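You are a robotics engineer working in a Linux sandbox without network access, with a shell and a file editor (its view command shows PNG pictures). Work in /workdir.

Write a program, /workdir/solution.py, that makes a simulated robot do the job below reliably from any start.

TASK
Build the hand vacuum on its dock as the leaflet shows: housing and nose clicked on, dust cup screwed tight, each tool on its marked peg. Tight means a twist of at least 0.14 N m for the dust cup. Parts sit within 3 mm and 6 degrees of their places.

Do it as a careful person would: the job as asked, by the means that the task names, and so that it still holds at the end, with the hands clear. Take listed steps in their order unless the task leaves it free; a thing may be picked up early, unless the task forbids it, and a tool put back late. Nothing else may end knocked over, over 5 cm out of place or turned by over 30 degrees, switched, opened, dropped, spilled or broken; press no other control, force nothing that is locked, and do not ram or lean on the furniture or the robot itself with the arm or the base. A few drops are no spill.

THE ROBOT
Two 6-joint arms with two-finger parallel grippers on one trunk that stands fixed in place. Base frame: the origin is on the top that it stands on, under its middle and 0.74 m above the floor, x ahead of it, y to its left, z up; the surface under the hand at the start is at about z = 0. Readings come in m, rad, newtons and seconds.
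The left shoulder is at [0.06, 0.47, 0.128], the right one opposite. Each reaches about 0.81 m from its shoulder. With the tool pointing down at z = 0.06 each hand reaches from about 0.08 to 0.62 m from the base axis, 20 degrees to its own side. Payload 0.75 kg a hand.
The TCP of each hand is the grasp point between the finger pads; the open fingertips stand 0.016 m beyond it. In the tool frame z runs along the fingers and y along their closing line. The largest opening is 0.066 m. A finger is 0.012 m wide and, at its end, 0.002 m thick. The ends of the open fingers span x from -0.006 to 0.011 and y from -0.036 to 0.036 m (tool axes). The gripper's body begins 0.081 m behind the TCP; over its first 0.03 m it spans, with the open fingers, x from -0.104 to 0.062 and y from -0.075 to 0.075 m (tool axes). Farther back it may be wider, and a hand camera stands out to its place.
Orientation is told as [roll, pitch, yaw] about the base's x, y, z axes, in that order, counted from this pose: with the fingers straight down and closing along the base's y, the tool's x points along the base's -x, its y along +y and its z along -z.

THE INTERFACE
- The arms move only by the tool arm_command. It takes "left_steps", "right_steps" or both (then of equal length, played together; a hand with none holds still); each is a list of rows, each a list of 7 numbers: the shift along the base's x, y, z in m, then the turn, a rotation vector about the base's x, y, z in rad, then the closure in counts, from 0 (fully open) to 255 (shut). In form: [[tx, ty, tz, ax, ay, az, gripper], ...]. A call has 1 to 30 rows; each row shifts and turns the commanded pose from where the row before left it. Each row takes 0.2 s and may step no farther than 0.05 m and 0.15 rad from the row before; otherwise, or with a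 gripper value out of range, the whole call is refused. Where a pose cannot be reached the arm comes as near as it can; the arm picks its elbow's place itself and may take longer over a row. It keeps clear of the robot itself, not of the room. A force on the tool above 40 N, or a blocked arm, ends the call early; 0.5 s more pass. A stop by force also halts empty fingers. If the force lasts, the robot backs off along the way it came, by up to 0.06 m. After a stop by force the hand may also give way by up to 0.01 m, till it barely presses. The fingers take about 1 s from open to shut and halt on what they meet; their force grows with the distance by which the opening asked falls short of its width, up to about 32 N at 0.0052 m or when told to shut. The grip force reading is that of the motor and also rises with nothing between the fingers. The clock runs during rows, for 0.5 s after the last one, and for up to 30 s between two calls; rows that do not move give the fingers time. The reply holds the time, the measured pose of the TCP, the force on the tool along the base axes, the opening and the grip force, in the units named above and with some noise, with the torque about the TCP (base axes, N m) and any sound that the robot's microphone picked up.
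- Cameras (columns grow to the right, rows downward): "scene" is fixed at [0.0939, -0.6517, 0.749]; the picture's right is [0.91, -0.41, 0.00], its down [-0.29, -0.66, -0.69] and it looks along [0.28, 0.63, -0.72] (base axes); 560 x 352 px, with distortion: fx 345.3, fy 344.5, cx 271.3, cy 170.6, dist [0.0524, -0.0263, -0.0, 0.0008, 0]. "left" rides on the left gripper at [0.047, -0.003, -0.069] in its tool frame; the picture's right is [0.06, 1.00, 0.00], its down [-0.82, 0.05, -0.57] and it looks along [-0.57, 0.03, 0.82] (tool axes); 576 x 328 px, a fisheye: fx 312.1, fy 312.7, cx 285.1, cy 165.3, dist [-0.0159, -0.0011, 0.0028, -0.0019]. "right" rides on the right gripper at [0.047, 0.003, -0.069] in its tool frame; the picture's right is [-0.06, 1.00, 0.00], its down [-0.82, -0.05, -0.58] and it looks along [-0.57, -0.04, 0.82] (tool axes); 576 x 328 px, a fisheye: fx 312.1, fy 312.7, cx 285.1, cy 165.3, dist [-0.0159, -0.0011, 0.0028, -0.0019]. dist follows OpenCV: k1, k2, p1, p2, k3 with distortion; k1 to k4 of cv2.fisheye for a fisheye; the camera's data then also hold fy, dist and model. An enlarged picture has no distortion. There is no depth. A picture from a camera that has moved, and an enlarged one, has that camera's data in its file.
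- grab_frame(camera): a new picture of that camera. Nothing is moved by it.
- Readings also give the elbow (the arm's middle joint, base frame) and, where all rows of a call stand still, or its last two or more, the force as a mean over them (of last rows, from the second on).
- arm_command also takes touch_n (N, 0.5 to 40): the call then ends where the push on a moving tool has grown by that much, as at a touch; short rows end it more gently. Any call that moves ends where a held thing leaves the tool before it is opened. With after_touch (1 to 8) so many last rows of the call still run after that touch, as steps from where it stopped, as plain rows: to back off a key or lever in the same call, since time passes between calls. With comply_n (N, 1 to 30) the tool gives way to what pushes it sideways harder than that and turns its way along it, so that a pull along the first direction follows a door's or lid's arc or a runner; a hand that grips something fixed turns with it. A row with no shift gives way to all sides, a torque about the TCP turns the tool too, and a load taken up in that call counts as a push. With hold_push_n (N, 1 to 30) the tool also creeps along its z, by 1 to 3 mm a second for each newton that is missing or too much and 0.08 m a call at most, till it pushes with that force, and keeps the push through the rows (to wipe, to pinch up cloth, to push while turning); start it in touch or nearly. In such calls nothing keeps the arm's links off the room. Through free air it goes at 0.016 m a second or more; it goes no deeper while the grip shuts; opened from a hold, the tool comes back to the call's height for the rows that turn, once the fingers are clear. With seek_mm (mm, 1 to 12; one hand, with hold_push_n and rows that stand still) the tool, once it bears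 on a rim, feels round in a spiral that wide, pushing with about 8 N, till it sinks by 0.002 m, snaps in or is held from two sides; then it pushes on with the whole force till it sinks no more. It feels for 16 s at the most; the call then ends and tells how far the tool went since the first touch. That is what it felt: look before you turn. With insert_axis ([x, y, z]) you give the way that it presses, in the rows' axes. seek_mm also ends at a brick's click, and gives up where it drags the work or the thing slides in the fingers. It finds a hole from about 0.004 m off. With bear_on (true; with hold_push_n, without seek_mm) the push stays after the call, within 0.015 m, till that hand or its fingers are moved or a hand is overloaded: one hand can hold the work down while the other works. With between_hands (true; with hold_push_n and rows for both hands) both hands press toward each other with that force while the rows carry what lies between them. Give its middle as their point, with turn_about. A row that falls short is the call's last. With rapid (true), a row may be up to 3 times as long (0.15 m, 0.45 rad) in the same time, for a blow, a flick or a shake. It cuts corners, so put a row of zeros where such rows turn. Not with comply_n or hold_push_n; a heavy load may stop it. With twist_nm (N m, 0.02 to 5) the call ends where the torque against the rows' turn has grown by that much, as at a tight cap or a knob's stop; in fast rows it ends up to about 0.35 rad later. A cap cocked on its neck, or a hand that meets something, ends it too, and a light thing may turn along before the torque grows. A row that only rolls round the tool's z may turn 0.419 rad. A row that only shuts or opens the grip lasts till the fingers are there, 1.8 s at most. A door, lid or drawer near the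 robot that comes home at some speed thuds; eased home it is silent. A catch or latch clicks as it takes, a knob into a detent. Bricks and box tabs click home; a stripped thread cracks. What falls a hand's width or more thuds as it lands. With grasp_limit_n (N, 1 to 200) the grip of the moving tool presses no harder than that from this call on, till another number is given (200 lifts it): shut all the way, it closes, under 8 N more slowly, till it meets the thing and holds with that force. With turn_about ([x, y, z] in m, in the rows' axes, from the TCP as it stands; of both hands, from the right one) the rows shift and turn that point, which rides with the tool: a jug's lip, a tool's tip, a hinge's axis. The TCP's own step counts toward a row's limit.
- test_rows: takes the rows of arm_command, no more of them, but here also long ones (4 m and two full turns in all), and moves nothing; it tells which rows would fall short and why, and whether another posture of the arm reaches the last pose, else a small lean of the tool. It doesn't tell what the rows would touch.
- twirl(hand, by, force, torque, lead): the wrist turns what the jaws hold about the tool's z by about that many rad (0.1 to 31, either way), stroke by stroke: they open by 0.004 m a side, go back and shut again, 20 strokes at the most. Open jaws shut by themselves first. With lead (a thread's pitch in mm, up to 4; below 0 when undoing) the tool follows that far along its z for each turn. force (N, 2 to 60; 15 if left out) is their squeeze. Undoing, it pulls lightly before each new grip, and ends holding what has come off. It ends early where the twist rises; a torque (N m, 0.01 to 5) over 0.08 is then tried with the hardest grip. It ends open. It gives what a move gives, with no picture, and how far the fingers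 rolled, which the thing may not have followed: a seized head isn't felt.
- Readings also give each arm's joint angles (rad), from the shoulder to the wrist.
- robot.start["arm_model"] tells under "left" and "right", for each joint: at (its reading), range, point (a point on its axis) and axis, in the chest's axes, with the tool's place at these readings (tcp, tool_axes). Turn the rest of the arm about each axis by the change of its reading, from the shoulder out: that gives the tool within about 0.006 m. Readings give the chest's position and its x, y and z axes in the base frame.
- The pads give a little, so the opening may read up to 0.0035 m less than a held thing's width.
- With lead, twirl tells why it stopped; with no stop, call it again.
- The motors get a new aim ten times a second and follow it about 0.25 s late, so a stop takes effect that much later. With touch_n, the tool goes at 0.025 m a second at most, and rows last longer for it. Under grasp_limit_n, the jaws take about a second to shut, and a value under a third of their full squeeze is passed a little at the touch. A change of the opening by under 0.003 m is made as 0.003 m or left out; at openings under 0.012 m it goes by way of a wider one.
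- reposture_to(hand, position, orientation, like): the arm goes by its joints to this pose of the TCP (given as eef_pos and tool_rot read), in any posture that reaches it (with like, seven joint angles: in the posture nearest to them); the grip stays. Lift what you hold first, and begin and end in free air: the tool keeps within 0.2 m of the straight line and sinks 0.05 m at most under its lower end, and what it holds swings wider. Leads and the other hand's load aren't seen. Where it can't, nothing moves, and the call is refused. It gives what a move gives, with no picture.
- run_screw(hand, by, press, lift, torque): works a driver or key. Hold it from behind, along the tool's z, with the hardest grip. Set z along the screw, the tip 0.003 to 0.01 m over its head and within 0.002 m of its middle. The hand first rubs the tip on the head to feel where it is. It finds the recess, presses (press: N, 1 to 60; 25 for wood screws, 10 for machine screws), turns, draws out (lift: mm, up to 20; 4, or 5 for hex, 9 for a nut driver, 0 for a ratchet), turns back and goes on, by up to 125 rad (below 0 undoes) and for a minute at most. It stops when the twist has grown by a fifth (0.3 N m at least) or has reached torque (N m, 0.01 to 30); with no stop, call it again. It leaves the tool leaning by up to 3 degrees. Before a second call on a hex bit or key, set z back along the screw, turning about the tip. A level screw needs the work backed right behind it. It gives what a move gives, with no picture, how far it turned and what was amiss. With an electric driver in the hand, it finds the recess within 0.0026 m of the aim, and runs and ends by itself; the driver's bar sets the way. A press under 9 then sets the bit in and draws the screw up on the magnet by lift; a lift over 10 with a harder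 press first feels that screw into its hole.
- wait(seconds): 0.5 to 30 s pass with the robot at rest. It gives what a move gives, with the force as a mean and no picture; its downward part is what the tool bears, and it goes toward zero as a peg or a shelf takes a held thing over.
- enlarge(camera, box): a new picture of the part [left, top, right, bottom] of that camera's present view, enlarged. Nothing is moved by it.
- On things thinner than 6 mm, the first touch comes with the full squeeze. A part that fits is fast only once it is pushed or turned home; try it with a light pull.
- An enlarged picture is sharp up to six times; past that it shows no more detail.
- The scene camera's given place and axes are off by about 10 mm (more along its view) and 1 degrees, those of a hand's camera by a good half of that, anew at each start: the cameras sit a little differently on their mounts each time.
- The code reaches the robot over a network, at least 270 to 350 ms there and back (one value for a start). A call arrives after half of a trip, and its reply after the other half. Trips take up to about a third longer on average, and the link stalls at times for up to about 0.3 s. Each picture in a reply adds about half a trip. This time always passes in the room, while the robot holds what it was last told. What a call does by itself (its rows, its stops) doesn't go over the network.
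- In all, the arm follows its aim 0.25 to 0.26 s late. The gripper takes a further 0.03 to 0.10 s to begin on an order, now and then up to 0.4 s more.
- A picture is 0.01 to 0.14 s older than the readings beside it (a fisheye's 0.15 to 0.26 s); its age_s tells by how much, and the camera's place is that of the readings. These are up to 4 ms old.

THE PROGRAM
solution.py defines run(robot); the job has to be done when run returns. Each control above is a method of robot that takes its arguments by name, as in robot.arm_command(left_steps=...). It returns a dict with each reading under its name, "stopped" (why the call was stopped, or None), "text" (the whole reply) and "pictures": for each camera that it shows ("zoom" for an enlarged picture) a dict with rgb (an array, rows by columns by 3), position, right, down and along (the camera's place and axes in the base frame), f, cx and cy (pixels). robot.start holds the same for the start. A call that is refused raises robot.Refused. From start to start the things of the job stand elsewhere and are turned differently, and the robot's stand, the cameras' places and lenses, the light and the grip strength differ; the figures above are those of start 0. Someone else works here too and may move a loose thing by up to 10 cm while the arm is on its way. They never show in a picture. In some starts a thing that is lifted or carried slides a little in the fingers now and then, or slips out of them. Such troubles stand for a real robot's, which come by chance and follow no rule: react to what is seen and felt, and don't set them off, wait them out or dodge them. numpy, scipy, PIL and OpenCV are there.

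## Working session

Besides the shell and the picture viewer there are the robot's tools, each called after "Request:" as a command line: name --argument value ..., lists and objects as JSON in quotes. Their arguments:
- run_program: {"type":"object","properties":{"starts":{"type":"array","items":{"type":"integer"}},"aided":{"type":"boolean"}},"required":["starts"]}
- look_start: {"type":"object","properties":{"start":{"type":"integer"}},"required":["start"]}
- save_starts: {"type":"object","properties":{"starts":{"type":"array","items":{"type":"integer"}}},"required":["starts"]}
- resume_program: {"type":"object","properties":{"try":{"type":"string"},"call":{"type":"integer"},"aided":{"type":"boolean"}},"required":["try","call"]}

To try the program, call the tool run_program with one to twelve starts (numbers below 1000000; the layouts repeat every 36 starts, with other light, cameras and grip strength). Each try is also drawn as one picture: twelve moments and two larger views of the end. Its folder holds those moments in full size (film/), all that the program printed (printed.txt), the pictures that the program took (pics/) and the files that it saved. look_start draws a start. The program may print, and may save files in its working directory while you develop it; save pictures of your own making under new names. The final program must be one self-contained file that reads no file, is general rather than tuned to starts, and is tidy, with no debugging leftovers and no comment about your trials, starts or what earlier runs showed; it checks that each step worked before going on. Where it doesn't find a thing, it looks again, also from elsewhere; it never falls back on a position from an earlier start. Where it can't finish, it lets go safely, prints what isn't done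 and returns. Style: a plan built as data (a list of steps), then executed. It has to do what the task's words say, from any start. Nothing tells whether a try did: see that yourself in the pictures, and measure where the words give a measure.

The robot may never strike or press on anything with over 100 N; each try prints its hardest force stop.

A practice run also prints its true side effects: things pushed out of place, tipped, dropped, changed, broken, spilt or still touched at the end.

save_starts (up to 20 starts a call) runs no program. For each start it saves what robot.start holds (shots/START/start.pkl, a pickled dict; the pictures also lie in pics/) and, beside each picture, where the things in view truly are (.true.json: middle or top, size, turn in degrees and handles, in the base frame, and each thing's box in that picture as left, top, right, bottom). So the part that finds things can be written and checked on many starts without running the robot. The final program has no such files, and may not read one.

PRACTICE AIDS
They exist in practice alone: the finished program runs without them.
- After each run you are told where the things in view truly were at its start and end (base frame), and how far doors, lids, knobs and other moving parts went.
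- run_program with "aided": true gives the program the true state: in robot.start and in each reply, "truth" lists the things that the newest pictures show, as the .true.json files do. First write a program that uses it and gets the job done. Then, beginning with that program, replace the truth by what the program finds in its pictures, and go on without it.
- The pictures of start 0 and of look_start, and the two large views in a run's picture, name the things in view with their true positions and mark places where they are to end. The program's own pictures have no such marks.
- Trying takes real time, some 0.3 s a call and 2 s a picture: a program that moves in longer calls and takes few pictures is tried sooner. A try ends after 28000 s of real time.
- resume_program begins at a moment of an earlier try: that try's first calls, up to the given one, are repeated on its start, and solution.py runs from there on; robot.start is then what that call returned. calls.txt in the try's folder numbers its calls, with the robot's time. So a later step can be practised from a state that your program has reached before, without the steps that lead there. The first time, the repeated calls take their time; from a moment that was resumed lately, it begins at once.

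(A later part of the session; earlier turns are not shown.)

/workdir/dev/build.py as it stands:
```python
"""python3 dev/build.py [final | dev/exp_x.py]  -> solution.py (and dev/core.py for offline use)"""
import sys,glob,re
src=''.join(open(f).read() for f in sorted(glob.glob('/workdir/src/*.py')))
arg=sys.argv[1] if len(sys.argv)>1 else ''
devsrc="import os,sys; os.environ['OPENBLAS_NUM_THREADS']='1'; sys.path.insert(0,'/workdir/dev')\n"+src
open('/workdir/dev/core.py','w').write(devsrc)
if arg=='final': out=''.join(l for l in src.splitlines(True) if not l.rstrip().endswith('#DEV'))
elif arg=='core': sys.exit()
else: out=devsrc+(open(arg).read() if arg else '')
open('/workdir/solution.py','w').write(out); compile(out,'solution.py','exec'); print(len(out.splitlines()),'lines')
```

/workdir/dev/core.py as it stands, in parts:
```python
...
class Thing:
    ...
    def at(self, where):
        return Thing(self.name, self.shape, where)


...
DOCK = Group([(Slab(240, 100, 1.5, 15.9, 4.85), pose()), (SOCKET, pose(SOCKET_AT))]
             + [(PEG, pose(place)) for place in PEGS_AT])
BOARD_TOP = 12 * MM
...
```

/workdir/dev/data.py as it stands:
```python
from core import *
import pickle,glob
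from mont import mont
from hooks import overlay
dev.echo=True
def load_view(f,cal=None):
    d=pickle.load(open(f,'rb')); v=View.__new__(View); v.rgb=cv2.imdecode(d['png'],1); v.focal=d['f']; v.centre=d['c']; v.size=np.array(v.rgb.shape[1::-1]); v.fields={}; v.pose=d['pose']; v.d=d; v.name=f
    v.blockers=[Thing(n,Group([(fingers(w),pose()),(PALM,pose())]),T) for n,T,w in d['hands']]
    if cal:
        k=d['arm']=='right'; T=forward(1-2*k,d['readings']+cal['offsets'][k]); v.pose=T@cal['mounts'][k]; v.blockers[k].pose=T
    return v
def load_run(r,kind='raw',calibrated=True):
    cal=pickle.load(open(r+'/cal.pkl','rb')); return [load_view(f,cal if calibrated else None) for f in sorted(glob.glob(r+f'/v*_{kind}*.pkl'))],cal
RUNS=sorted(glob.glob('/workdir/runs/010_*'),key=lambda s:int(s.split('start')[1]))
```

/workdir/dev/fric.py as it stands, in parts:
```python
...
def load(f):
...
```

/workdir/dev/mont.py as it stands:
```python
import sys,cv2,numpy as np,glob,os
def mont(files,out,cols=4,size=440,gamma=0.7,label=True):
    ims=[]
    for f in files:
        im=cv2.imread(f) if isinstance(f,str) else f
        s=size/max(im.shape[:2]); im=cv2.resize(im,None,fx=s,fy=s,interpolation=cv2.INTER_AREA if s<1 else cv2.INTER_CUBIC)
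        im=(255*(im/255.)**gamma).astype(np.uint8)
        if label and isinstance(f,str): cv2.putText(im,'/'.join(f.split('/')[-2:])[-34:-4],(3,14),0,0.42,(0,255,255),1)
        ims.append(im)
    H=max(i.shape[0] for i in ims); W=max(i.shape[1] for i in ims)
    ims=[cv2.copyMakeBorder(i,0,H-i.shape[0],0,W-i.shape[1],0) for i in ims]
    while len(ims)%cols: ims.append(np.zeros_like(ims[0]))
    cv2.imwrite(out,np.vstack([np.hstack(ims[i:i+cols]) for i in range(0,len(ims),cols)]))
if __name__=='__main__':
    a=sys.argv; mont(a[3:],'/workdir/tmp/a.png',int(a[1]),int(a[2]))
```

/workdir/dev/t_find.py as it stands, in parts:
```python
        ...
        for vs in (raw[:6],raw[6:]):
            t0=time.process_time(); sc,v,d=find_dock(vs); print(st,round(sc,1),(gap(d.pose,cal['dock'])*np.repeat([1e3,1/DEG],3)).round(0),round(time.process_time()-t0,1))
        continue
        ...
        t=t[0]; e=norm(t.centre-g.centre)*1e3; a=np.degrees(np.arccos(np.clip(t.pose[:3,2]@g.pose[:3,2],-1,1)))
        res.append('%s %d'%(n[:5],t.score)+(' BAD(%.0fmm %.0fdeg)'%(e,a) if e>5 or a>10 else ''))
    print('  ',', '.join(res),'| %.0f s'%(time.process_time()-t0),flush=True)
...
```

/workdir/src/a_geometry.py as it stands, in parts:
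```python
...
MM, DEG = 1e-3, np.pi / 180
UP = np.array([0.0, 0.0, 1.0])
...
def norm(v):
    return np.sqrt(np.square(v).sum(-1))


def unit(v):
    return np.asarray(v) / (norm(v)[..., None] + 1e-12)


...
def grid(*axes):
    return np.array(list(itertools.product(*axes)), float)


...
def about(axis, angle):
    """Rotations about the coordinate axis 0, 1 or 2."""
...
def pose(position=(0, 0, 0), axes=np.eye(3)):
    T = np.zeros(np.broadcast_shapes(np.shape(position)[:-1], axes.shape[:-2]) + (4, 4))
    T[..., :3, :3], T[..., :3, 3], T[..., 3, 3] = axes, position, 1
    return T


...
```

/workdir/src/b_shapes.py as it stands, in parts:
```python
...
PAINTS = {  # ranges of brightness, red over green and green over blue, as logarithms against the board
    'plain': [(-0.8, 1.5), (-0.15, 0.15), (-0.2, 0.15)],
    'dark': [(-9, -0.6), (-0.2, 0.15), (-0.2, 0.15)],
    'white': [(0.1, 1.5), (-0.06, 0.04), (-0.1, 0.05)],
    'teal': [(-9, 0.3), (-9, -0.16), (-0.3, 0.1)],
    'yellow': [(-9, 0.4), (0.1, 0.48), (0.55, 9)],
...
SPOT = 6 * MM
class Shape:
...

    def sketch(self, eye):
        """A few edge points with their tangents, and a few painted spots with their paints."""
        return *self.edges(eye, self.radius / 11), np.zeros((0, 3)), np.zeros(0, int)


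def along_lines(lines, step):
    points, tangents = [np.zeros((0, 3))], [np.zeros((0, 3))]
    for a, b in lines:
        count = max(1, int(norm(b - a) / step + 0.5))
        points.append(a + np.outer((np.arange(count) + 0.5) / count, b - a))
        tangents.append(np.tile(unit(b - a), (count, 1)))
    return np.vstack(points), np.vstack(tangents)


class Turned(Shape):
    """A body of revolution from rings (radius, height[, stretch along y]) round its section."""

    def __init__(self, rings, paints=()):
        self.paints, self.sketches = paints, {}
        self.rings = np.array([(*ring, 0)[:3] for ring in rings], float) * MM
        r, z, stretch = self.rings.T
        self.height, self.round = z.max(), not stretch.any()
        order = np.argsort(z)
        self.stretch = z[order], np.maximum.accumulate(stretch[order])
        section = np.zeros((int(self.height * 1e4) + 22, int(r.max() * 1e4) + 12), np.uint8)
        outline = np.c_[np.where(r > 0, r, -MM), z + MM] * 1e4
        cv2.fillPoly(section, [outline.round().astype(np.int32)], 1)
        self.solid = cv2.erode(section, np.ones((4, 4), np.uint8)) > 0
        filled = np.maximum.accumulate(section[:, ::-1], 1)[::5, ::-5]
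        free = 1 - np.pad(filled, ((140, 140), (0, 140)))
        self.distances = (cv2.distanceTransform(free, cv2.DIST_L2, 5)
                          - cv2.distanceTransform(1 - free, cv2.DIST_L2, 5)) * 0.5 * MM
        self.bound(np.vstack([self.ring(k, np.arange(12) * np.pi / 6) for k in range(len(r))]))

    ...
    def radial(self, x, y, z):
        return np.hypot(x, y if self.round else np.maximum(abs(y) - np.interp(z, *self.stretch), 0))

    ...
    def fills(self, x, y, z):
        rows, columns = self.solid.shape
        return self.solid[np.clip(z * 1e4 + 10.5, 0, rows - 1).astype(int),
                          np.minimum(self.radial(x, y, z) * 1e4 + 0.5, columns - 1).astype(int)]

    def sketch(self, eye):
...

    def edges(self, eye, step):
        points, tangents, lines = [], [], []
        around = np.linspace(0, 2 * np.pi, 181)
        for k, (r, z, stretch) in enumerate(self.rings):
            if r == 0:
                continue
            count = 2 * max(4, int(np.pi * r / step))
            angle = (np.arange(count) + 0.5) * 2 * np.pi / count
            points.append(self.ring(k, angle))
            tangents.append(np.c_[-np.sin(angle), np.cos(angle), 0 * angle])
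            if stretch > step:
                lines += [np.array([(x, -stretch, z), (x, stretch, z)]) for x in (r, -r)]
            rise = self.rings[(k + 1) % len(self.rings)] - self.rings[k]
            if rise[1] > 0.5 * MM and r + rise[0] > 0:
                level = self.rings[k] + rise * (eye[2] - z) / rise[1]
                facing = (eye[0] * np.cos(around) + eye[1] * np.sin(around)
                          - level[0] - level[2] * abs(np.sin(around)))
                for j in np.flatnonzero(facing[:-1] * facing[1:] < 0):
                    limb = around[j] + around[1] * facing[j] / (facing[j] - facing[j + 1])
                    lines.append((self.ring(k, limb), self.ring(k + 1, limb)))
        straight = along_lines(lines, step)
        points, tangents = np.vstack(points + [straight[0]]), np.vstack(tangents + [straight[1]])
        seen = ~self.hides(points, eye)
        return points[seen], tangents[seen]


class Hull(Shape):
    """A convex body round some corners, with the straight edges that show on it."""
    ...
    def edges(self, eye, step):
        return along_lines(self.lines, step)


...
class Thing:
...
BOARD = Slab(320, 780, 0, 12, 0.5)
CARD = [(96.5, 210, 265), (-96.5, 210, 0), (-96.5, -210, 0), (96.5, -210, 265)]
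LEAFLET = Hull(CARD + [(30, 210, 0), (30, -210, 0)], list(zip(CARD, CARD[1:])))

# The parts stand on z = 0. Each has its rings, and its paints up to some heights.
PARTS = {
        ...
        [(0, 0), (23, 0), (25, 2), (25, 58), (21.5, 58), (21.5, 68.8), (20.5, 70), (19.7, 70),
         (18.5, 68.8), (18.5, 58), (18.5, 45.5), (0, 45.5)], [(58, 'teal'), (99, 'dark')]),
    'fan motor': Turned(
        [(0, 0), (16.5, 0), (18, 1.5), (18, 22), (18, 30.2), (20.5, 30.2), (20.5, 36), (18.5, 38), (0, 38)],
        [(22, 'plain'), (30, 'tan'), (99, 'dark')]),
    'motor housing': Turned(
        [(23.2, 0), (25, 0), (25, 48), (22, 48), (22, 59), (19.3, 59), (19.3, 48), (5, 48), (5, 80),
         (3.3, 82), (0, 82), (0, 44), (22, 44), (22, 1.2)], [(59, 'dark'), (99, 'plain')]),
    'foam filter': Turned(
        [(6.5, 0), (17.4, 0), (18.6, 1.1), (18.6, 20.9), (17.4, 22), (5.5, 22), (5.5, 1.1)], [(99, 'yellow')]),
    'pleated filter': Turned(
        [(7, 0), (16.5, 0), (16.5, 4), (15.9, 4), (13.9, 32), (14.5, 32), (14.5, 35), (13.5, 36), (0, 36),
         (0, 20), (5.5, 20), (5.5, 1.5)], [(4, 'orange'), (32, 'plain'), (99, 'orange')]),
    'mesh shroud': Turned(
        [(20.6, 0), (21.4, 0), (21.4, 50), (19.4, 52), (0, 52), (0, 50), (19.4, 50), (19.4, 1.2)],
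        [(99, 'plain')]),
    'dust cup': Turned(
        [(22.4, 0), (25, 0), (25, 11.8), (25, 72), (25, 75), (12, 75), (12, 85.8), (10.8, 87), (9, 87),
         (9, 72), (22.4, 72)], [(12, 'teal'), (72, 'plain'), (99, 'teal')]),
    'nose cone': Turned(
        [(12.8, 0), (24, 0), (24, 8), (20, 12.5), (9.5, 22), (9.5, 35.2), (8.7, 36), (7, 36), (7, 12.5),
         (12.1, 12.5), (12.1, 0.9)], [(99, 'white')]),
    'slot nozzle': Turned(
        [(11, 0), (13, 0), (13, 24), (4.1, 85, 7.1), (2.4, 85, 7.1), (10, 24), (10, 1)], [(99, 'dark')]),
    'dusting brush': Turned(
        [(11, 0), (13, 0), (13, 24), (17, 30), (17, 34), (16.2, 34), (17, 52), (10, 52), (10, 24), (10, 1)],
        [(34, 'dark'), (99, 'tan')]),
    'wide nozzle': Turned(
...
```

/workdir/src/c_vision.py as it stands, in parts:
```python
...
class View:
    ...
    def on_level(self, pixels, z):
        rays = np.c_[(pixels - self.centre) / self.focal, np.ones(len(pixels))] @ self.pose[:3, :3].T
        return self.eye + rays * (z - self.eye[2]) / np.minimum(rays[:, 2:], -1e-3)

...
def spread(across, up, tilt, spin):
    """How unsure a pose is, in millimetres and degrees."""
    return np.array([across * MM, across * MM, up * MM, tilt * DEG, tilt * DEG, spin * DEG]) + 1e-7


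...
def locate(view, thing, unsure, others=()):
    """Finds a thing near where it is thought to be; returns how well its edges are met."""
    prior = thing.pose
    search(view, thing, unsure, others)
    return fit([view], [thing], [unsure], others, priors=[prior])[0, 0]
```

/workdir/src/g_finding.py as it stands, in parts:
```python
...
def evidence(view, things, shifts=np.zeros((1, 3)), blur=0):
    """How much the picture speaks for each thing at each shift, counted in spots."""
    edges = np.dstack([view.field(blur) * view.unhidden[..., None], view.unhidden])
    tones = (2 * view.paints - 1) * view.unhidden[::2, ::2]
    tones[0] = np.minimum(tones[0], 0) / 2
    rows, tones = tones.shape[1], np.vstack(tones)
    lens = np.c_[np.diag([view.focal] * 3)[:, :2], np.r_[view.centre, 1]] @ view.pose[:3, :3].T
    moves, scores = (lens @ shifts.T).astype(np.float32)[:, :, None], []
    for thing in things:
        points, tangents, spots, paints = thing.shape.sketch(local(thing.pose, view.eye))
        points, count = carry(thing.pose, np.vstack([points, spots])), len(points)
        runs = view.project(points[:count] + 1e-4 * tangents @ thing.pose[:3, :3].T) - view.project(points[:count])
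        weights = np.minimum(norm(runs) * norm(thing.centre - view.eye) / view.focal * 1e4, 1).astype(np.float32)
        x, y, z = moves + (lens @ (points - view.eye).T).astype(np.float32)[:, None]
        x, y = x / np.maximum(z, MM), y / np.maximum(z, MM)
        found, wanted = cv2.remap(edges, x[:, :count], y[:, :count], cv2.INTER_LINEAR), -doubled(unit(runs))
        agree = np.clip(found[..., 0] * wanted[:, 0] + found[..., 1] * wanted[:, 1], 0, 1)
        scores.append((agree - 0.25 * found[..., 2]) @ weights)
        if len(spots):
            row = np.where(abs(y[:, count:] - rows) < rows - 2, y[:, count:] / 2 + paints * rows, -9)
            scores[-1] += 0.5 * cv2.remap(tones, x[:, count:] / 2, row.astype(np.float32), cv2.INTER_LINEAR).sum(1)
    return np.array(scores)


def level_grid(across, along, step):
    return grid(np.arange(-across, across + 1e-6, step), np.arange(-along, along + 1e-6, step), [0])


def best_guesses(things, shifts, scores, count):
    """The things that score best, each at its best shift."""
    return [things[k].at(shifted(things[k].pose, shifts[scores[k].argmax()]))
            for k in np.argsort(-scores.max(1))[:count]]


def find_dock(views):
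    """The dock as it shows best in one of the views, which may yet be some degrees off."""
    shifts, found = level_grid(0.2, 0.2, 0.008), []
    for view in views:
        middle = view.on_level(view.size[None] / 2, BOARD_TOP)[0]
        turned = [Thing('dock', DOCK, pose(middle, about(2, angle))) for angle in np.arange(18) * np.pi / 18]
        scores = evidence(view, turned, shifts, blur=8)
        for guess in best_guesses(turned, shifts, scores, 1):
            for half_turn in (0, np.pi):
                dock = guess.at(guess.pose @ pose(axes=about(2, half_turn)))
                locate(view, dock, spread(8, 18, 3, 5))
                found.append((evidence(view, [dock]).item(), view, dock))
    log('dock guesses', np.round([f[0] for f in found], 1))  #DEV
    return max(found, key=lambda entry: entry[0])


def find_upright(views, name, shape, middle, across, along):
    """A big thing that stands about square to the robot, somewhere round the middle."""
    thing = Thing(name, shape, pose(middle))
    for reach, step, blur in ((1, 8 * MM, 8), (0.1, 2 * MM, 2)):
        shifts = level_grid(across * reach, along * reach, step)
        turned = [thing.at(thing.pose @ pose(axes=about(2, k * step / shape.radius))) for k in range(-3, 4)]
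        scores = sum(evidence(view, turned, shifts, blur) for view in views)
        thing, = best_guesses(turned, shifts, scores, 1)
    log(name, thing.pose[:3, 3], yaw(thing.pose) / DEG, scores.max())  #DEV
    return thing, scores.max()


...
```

```bash
cd /workdir && python3 - <<'E'
p='src/g_finding.py'; s=open(p).read()
a=s.index('def find_dock'); b=s.index('def find_upright')
s=s[:a]+'''def find_dock(views):
    """The view that shows the dock best and the dock in it, which may yet be some degrees off."""
    shifts, found = level_grid(0.2, 0.2, 0.01), []
    for view in views:
        middle = view.on_level(view.size[None] / 2, BOARD_TOP)[0]
        turned = [Thing('dock', DOCK, pose(middle, about(2, angle))) for angle in np.arange(30) * np.pi / 15]
        for dock in best_guesses(turned, shifts, evidence(view, turned, shifts, blur=8), 3):
            locate(view, dock, spread(8, 18, 3, 5))
            found.append((evidence(view, [dock]).item(), view, dock))
        if max(score for score, _, _ in found) > 90:
            break
    log('dock guesses', np.round([f[0] for f in found], 1))  #DEV
    return max(found, key=lambda entry: entry[0])


'''+s[b:]
open(p,'w').write(s)
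E
python3 dev/build.py core; cd dev; sed -i 's/find_dock(vs)/find_dock(vs[::-1])/' t_find.py; python3 t_find.py dock | grep -v guesses; python3 t_find.py parts
```

```text
3 118.9 [-13. -25.   5.  -3.   2.  -1.] 1.2
3 126.6 [ 6.  5. -2.  2. -1. -2.] 1.1
6 138.4 [ 5. 12. -4.  2. -2. -1.] 1.2
6 107.8 [-14.  -4.  -3.  -0.   2.   1.] 1.3
7 117.7 [ 6. -8.  2. -1. -0.  1.] 1.3
7 136.6 [-2.  4. -1.  2.  1. -3.] 1.3
10 137.8 [ 8. 14. -2. -1.  0.  5.] 1.3
10 120.7 [-23.  29.   3.   2.   0.   8.] 1.3
14 116.1 [  4. -32.  14.  -5.   1.   3.] 1.1
14 135.1 [22. 10.  3.  1. -3. -0.] 0.8
17 120.2 [ -7. -13.   1.  -2.   1.   2.] 0.8
17 113.8 [12. -7. -7. -2. -2.  1.] 0.8
21 125.4 [-30. -12.   4.  -2.   3.  -2.] 0.8
21 125.7 [  9. -12.  -3.  -1.  -1.   1.] 1.0
25 126.5 [18. -6.  2.  0. -3. -0.] 0.9
25 127.1 [-23.   8.   5.   2.   3.   1.] 0.9
26 137.1 [ 10.  23. -10.   3.  -1.  -0.] 0.8
26 130.1 [-3. 18.  3.  2. -0.  0.] 0.9
28 123.6 [-17. -12.   4.  -2.   3.   1.] 0.8
28 133.1 [ 17. -19.  -4.  -2.  -1.  -6.] 0.8
29 134.9 [ -2.  38. -14.   4.   1.   2.] 0.8
29 125.9 [-7.  1. -3.  1.  1. -2.] 0.8
35 131.3 [19.  1. -2.  1. -2.  2.] 0.8
35 132.5 [ 33. -19.  -1.  -2.  -3.  -4.] 0.8
board [ 0.33  -0.026  0.   ] 0.27180968487875995 133.06575
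leaflet [ 0.596 -0.024  0.   ] 1.2904496666939334 95.45636
3 [-5.  4.] [-9.  6.] 1.9
   batte 113, fan m 15 BAD(775mm 117deg), motor 56, foam  59 BAD(1mm 179deg), pleat 46, mesh  33 BAD(457mm 95deg), dust  69, nose  52, slot  41, dusti 52, wide  59 | 21 s
6 [ 5. -2.] [-8. -1.] 1.4
   batte 111, fan m 12 BAD(496mm 12deg), motor 61, foam  58 BAD(1mm 179deg), pleat 47 BAD(2mm 10deg), mesh  41 BAD(257mm 177deg), dust  67, nose  53, slot  47, dusti 39, wide  60 | 17 s
7 [-3.  2.] [-9.  4.] 1.3
   batte 106, fan m 17 BAD(10mm 99deg), motor 45, foam  58 BAD(1mm 178deg), pleat 49, mesh  37 BAD(7mm 175deg), dust  60, nose  52, slot  43, dusti 48, wide  58 | 19 s
10 [-1. -2.] [-5. -2.] 1.6
   batte 115, fan m 8 BAD(502mm 161deg), motor 61, foam  58 BAD(3mm 180deg), pleat 48, mesh  45 BAD(507mm 170deg), dust  76, nose  62, slot  41, dusti 50, wide  59 | 19 s
14 [-9.  4.] [-5. 16.] 1.3
   batte 76, fan m 28, motor 83, foam  58 BAD(1mm 179deg), pleat 46 BAD(6mm 1deg), mesh  32 BAD(7mm 176deg), dust  73, nose  50, slot  48, dusti 47, wide  57 | 18 s
17 [-3.  3.] [-3.  0.] 1.5
   batte 118 BAD(5mm 1deg), fan m 32, motor 76, foam  59 BAD(2mm 178deg), pleat 45, mesh  33 BAD(11mm 176deg), dust  62, nose  44, slot  46, dusti 39, wide  60 BAD(9mm 1deg) | 20 s
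21 [2. 2.] [-1.  8.] 1.6
   batte 113, fan m 13 BAD(8mm 92deg), motor 52, foam  57 BAD(2mm 180deg), pleat 48 BAD(5mm 1deg), mesh  37 BAD(4mm 175deg), dust  59, nose  56, slot  46, dusti 41, wide  58 | 21 s
25 [-1. -2.] [0. 8.] 1.3
   batte 116, fan m 14 BAD(447mm 7deg), motor 65, foam  58 BAD(1mm 179deg), pleat 35, mesh  40 BAD(430mm 103deg), dust  45 BAD(11mm 6deg), nose  42, slot  50, dusti 57, wide  55 | 18 s
26 [ 1. -2.] [-3. -4.] 1.2
   batte 125, fan m 36, motor 64, foam  59 BAD(1mm 178deg), pleat 41, mesh  38 BAD(6mm 174deg), dust  75, nose  53, slot  50, dusti 45, wide  60 BAD(6mm 1deg) | 16 s
28 [4. 4.] [2. 9.] 1.7
   batte 109, fan m 27 BAD(4mm 12deg), motor 68 BAD(25mm 169deg), foam  58 BAD(0mm 179deg), pleat 46, mesh  22 BAD(8mm 90deg), dust  64, nose  43, slot  45, dusti 42, wide  50 | 18 s
29 [ 7. -2.] [  3. -14.] 1.4
   batte 122, fan m 26 BAD(7mm 163deg), motor 60, foam  59 BAD(1mm 180deg), pleat 38, mesh  38 BAD(7mm 175deg), dust  66, nose  30, slot  42, dusti 46, wide  60 | 20 s
35 [-3. -2.] [-3. -4.] 1.5
   batte 108 BAD(7mm 1deg), fan m 22 BAD(13mm 97deg), motor 80, foam  58 BAD(4mm 178deg), pleat 48 BAD(7mm 9deg), mesh  23 BAD(1053mm 15deg), dust  38 BAD(7mm 2deg), nose  52 BAD(7mm 1deg), slot  49 BAD(9mm 1deg), dusti 52 BAD(9mm 1deg), wide  40 BAD(6mm 5deg) | 18 s
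```

```bash
cd /workdir/dev; python3 t_find.py parts 10 | cut -c1-220; python3 -c "
import pickle
gt=pickle.load(open('/workdir/tmp/gt.pkl','rb'))
for n,(p,s) in gt['/workdir/runs/010_start10'].items(): print(n,p[:3,3].round(3))"
```

```text
board [ 0.334 -0.032  0.   ] -0.5436193697575199 155.70099
leaflet [ 0.6   -0.032  0.   ] 0.0 113.821915
10 [-1. -2.] [-5. -2.] 1.3
  spot [0.205 0.1  ] 2.28 [('battery', 114, 0), ('battery', 113, 0), ('battery', 113, 0), ('battery', 112, 1), ('battery', 94, 12)]
  spot [0.385 0.365] 2.27 [('motor', 61, 79), ('motor', 59, 79), ('motor', 41, 25), ('motor', 30, 12), ('motor', 21, 8)]
  spot [ 0.19 -0.36] 2.11 [('dust', 76, 90), ('dust', 76, 90), ('dust', 75, 90), ('dust', 35, 72), ('dust', 35, 97)]
  spot [ 0.48 -0.35] 2.06 [('dusting', 50, 0), ('dusting', 50, 1), ('dusting', 50, 1), ('dusting', 38, 6), ('dusting', 17, 24)]
  spot [0.38 0.42] 2.03 [('motor', 33, 90), ('motor', 32, 85), ('motor', 32, 84), ('motor', 27, 13), ('motor', 25, 14)]
  spot [ 0.445 -0.155] 2.02 [('foam', 59, 179), ('foam', 54, 0), ('foam', 54, 0), ('foam', 54, 0), ('foam', 53, 1)]
  spot [0.28 0.31] 1.95 [('mesh', 44, 172), ('fan', 40, 160), ('fan', 33, 21), ('motor', 29, 13), ('motor', 18, 16)]
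  spot [0.45  0.265] 1.76 [('pleated', 48, 1), ('pleated', 48, 1), ('pleated', 37, 23), ('pleated', 36, 25), ('fan', 28, 162)]
  spot [ 0.245 -0.315] 1.76 [('dust', 76, 90), ('dust', 75, 90), ('dust', 38, 89), ('dust', 36, 89), ('mesh', 5, 89)]
  spot [ 0.315 -0.315] 1.72 [('wide', 59, 1), ('wide', 58, 1), ('wide', 58, 0), ('wide', 58, 0), ('wide', 57, 3)]
  spot [ 0.35  -0.395] 1.49 [('nose', 60, 3), ('nose', 59, 4), ('nose', 59, 4), ('nose', 58, 4), ('nose', 58, 4)]
  spot [ 0.32 -0.19] 1.33 [('slot', 41, 0), ('slot', 41, 0), ('slot', 28, 6), ('wide', 25, 7), ('dusting', 13, 154)]
  spot [ 0.25  -0.205] 1.14 [('mesh', 38, 178), ('mesh', 29, 2), ('fan', 15, 164), ('battery', 0, 8), ('battery', -2, 13)]
  spot [0.18  0.355] 1.0 [('mesh', 8, 93), ('mesh', 7, 83), ('mesh', 4, 93), ('mesh', 2, 83), ('fan', -9, 162)]
  spot [ 0.175 -0.42 ] 0.96 [('mesh', 18, 90), ('mesh', 11, 83), ('mesh', 2, 172), ('fan', 1, 175)]
  spot [ 0.685 -0.395] 0.9 [('mesh', 11, 97), ('mesh', 6, 101), ('fan', 0, 84), ('pleated', -1, 88), ('wide', -3, 29)]
  spot [0.305 0.39 ] 0.85 [('mesh', 10, 94), ('mesh', 10, 86), ('fan', -4, 101), ('pleated', -5, 99), ('pleated', -5, 78)]
  spot [0.655 0.185] 0.81 [('mesh', 4, 116), ('mesh', 1, 82)]
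  spot [0.47 0.65] 0.79 [('wide', 27, 18), ('wide', 25, 18), ('wide', 23, 10), ('wide', 18, 15), ('wide', 13, 24)]
  spot [ 0.19  -0.025] 0.78 [('nose', 0, 94), ('fan', -3, 83), ('pleated', -4, 101), ('pleated', -5, 76), ('foam', -10, 77)]
  spot [ 0.66 -0.25] 0.74 [('mesh', 5, 68), ('pleated', 1, 68), ('nose', 0, 82)]
  spot [0.475 0.345] 0.68 [('mesh', 5, 87), ('mesh', 0, 92), ('mesh', 0, 82), ('fan', 0, 103), ('fan', -9, 82)]
  spot [0.27  0.565] 0.65 [('mesh', 26, 75), ('mesh', 16, 86), ('pleated', 9, 75), ('mesh', 8, 109), ('pleated', 8, 81)]
  spot [0.23 0.65] 0.6 [('mesh', 19, 82), ('mesh', 18, 82), ('mesh', 9, 82), ('mesh', 7, 77), ('mesh', 4, 100)]
  spot [0.63  0.265] 0.57 [('mesh', 3, 106), ('mesh', 3, 100), ('mesh', 2, 79), ('mesh', 2, 78), ('mesh', -2, 92)]
  spot [0.225 0.57 ] 0.56 [('mesh', 15, 87), ('mesh', 15, 85), ('pleated', 10, 83), ('wide', 4, 0), ('wide', 2, 8)]
  spot [0.36 0.52] 0.45 [('mesh', 7, 76), ('mesh', 5, 76), ('mesh', 4, 78), ('fan', 1, 162), ('mesh', 0, 90)]
  spot [0.33 0.53] 0.41 [('mesh', 6, 75), ('mesh', 4, 76), ('mesh', 0, 84), ('mesh', 0, 90), ('mesh', -4, 76)]
   batte 114, fan m 15 BAD(505mm 165deg), motor 61, foam  59 BAD(3mm 180deg), pleat 48, mesh  44 BAD(508mm 172deg), dust  76, nose  60, slot  41, dusti 50, wide  59 | 19 s
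foam filter [ 0.442 -0.158  0.01 ]
slot nozzle [ 0.325 -0.192  0.011]
pleated filter [0.445 0.265 0.014]
motor housing [0.386 0.416 0.024]
mesh shroud [ 0.233 -0.194  0.012]
fan motor [0.266 0.313 0.012]
wide nozzle [ 0.319 -0.31   0.01 ]
dust cup [ 0.189 -0.369  0.036]
battery handle [0.207 0.116 0.012]
dusting brush [ 0.481 -0.35   0.011]
nose cone [ 0.346 -0.393  0.012]
```

View /workdir/tmp/a.png

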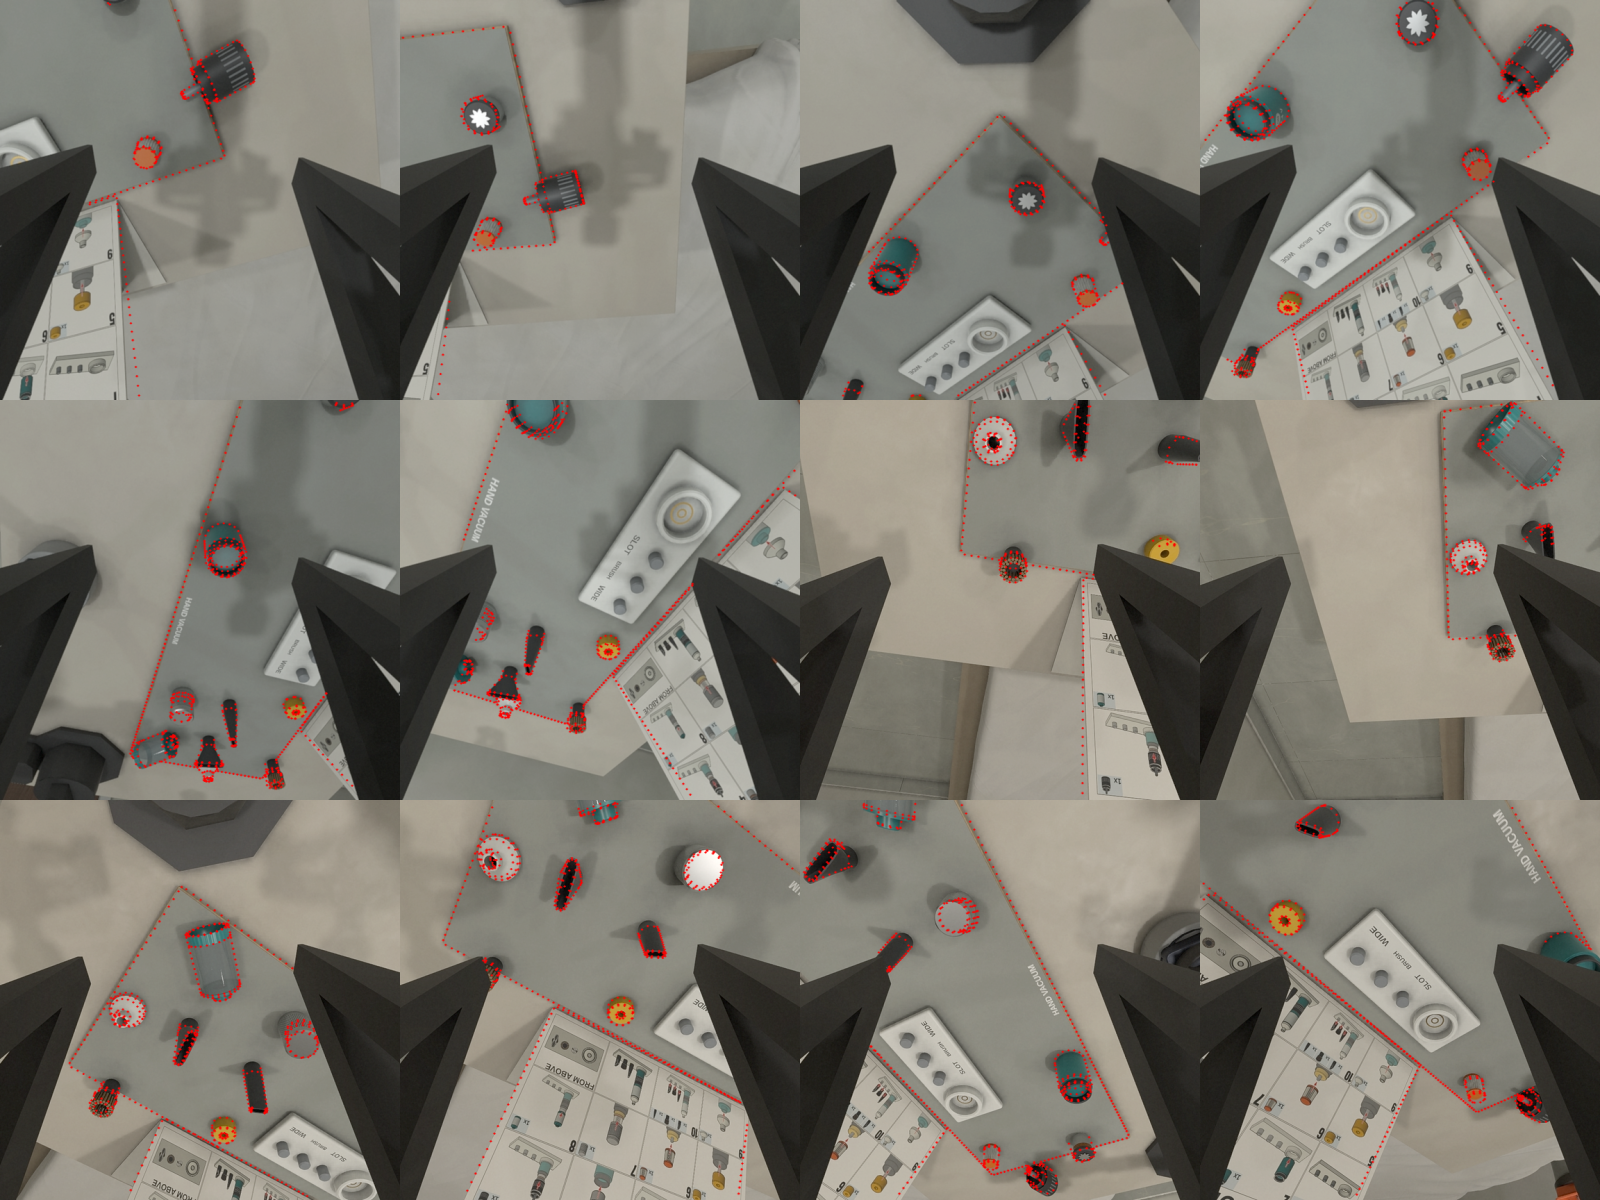

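```bash
cd /workdir/dev; cat > leaffit.py <<'E'
from data import *
acc={}
for r in RUNS[::2]:
    raw,cal=load_run(r); T=cal['truth']; c=T['hand vacuum leaflet']['centre']
    for top in (40,55,70,85,96.5):
      for z0 in (0,8):
        C=[(top,210,265),(-96.5,210,z0),(-96.5,-210,z0),(top,-210,265)]; sh=Hull(C+[(30,210,0),(30,-210,0)],list(zip(C,C[1:])))
        th=Thing('l',sh,pose((c[0],c[1],0))); shifts=level_grid(.016,.016,.002)
        turned=[th.at(th.pose@pose(axes=about(2,k*.006))) for k in range(-4,5)]
        sc=sum(evidence(v,turned,shifts,1) for v in raw); acc.setdefault((top,z0),[]).append(round(float(sc.max())))
for k,v in acc.items(): print(k,v)
E
python3 leaffit.py
```

```text
(40, 0) [136, 138, 141, 140, 143, 144]
(40, 8) [111, 116, 127, 121, 126, 128]
(55, 0) [140, 143, 132, 149, 147, 140]
(55, 8) [140, 142, 144, 142, 144, 150]
(70, 0) [117, 133, 114, 135, 131, 114]
(70, 8) [132, 138, 131, 143, 141, 131]
(85, 0) [95, 118, 96, 109, 107, 99]
(85, 8) [109, 118, 108, 123, 118, 106]
(96.5, 0) [94, 110, 96, 106, 101, 91]
(96.5, 8) [99, 107, 97, 111, 105, 96]
```

```bash
cd /workdir && python3 - <<'E'
p='src/b_shapes.py'; s=open(p).read()
s=s.replace('''CARD = [(96.5, 210, 265), (-96.5, 210, 0), (-96.5, -210, 0), (96.5, -210, 265)]
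LEAFLET = Hull(CARD + [(30, 210, 0), (30, -210, 0)], list(zip(CARD, CARD[1:])))''','''CARD = [(48, 210, 265), (-96, 210, 3), (-96, -210, 3), (48, -210, 265)]
LEAFLET = Hull(CARD + [(96, 210, 0), (96, -210, 0)], list(zip(CARD, CARD[1:])))''')
a=s.index('    def sketch(self, eye):\n        sight'); b=s.index('    def edges(self, eye, step):\n        points, tangents, lines')
s=s[:a]+'''    def sketch(self, eye):
        sight = unit(eye - self.middle)
        heading = np.arctan2(sight[1], sight[0])
        key = round(np.arccos(sight[2]) / 0.12), 0 if self.round else round(heading / 0.2)
        if key not in self.sketches:
            axes = about(2, key[1] * 0.2) @ about(1, key[0] * 0.12)
            self.sketches[key] = *self.outline(axes), *self.painted_spots(axes)
        points, tangents, weights, spots, paints = self.sketches[key]
        R = about(2, -heading * self.round)
        return points @ R, tangents @ R, weights, spots @ R, paints

    def outline(self, axes):
        """Edges seen against the last of the axes. Those that run together share their weight."""
        points, tangents = self.edges(self.middle + 0.35 * axes[:, 2], SPOT)
        flat, runs = points @ axes[:, :2], tangents @ axes[:, :2]
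        apart, ways = flat[:, None] - flat, unit(runs)
        along, across = (apart * ways).sum(2), (apart * ways[:, ::-1] * (1, -1)).sum(2)
        crowd = np.exp(-np.pi * (along / SPOT) ** 2 - (across / (3 * MM)) ** 2) * (ways @ ways.T) ** 4
        return points, tangents, norm(runs) / np.maximum(crowd @ norm(runs), 1)

    def painted_spots(self, axes):
        across = np.arange(-self.radius, self.radius, SPOT)
        depths = np.outer(np.linspace(self.radius, -self.radius, 120), UP)
        rays = self.middle + (grid(across, across, [0])[:, None] + depths) @ axes.T
        hits = self.fills(*np.moveaxis(rays, -1, 0))
        spots = rays[hits.any(1), hits.argmax(1)[hits.any(1)]]
        paints = np.zeros(len(spots), int)
        for name, bottom, top, radius in self.paints:
            paints[(spots[:, 2] > bottom * MM) & (spots[:, 2] < top * MM)
                   & (self.radial(*spots.T) < radius * MM)] = list(PAINTS).index(name)
        return spots, paints

'''+s[b:]
s=s.replace('''        """A few edge points with their tangents, and a few painted spots with their paints."""
        return *self.edges(eye, self.radius / 11), np.zeros((0, 3)), np.zeros(0, int)''','''        """A few edge points with tangents and weights, and a few spots with their paints."""
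        points, tangents = self.edges(eye, self.radius / 11)
        return points, tangents, np.ones(len(points)), np.zeros((0, 3)), np.zeros(0, int)''')
for a,b in [("[(58, 'teal'), (99, 'dark')]","[('teal', -1, 58, 99), ('dark', 58, 99, 99)]"),
 ("[(22, 'plain'), (30, 'tan'), (99, 'dark')]","[('tan', 22, 30, 99), ('dark', 30, 99, 99), ('plain', 30, 99, 12)]"),
 ("[(59, 'dark'), (99, 'plain')]","[('dark', -1, 59, 99)]"),("[(99, 'yellow')]","[('yellow', -1, 99, 99)]"),
 ("[(4, 'orange'), (32, 'plain'), (99, 'orange')]","[('orange', -1, 4, 99), ('orange', 32, 99, 99)]"),
 ("[(99, 'plain')]","[('dark', 2, 51, 20)]"),("[(12, 'teal'), (72, 'plain'), (99, 'teal')]","[('teal', -1, 12, 99), ('teal', 72, 99, 99)]"),
 ("[(99, 'white')]","[('white', -1, 99, 99)]"),("[(99, 'dark')]","[('dark', -1, 99, 99)]"),("[(34, 'dark'), (99, 'tan')]","[('dark', -1, 34, 99), ('tan', 34, 99, 99)]"),
 ("Each has its rings, and its paints up to some heights.","Each has its rings, and paints from one height to another, out to a radius."),
 ("'dark': [(-9, -0.6)","'dark': [(-9, -0.52)"),("'plain': [(-0.8, 1.5)","'plain': [(-0.68, 1.5)")]:
    assert a in s,a; s=s.replace(a,b)
open(p,'w').write(s)
p='src/g_finding.py'; s=open(p).read()
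s=s.replace('''    tones[0] = np.minimum(tones[0], 0) / 2
''','''    tones[0] = np.minimum(tones[0], 0.15)
''')
s=s.replace("points, tangents, spots, paints = thing","points, tangents, weights, spots, paints = thing")
s=s.replace("        weights = np.minimum(norm(runs) * norm(thing.centre - view.eye) / view.focal * 1e4, 1).astype(np.float32)\n","")
s=s.replace("(agree - 0.25 * found[..., 2]) @ weights)","(agree - 0.3 * found[..., 2]) @ weights.astype(np.float32))")
s=s.replace("0.5 * cv2.remap(tones","0.4 * cv2.remap(tones")
open(p,'w').write(s)
E
python3 dev/build.py core; cd dev; sed -i "s/res.append('%s %d'%(n\[:5\],t.score)+(' BAD(%.0fmm %.0fdeg)'%(e,a) if e>5 or a>10 else ''))/a=min(a,180-a) if 'foam' in n else a; res.append('%s %d'%(n[:5],t.score)+(' BAD(%.0fmm %.0fdeg)'%(e,a) if e>10 or a>13 else ''))/" t_find.py; python3 t_find.py dock | grep -v guesses | awk '{printf "%s ", $2}'; python3 t_find.py parts | grep -v '^board\|^leaf'
```

```text
122.0 124.5 136.4 107.8 119.6 133.6 135.5 125.9 119.5 131.9 116.0 118.3 122.1 126.8 121.9 122.9 136.6 131.3 120.7 134.7 135.8 124.8 130.5 134.7 3 [-5.  4.] [-3.  2.] 1.9
   batte 50, fan m 19 BAD(4mm 16deg), motor 40, foam  35, pleat 20, mesh  16, dust  46, nose  29, slot  25, dusti 34, wide  36 | 32 s
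6 [ 5. -2.] [ 4. -1.] 1.4
   batte 58, fan m 25, motor 45, foam  35, pleat 20, mesh  17, dust  43, nose  28, slot  33, dusti 27, wide  37 | 21 s
7 [-3.  0.] [1. 2.] 1.4
   batte 56, fan m 21, motor 40, foam  35, pleat 21, mesh  18, dust  46, nose  31, slot  27, dusti 33, wide  40 | 25 s
10 [-1. -2.] [ 1. -4.] 2.2
   batte 56, fan m 23, motor 44, foam  35, pleat 20, mesh  19, dust  51, nose  35, slot  28, dusti 33, wide  33 | 22 s
14 [-9.  4.] [-9.  4.] 1.4
   batte 55, fan m 17, motor 54, foam  34, pleat 19, mesh  17, dust  50, nose  29, slot  33, dusti 32, wide  32 | 22 s
17 [-1.  5.] [1. 4.] 1.4
   batte 60, fan m 16, motor 56, foam  34, pleat 19, mesh  15, dust  42, nose  25, slot  33, dusti 26, wide  39 | 19 s
21 [2. 2.] [5. 4.] 1.4
   batte 58, fan m 10, motor 39, foam  35, pleat 21, mesh  17, dust  40, nose  32, slot  30, dusti 25, wide  36 | 18 s
25 [-1. -2.] [0. 0.] 1.4
   batte 59, fan m 21, motor 53, foam  34, pleat MISSING, mesh  16 BAD(11mm 166deg), dust  26, nose  24, slot  35, dusti 35, wide  32 | 17 s
26 [ 1. -2.] [ 3. -6.] 1.4
   batte 64, fan m 24, motor 49, foam  35, pleat 22, mesh  18, dust  48, nose  30, slot  34, dusti 29, wide  37 | 17 s
28 [4. 2.] [4. 3.] 1.4
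   batte 54, fan m 21, motor 49, foam  35, pleat 19, mesh  13, dust  44, nose  26, slot  31, dusti 25, wide  37 | 22 s
29 [ 7. -2.] [ 7. -8.] 1.7
   batte 63, fan m 17 BAD(6mm 14deg), motor 45, foam  35, pleat 22, mesh  17, dust  44, nose  16, slot  28, dusti 31, wide  35 | 19 s
35 [-3. -2.] [ 1. -4.] 1.3
   batte 51, fan m 11, motor 59, foam  35, pleat 21, mesh  12, dust  33, nose  31, slot  35, dusti 35, wide  28 | 17 s
```

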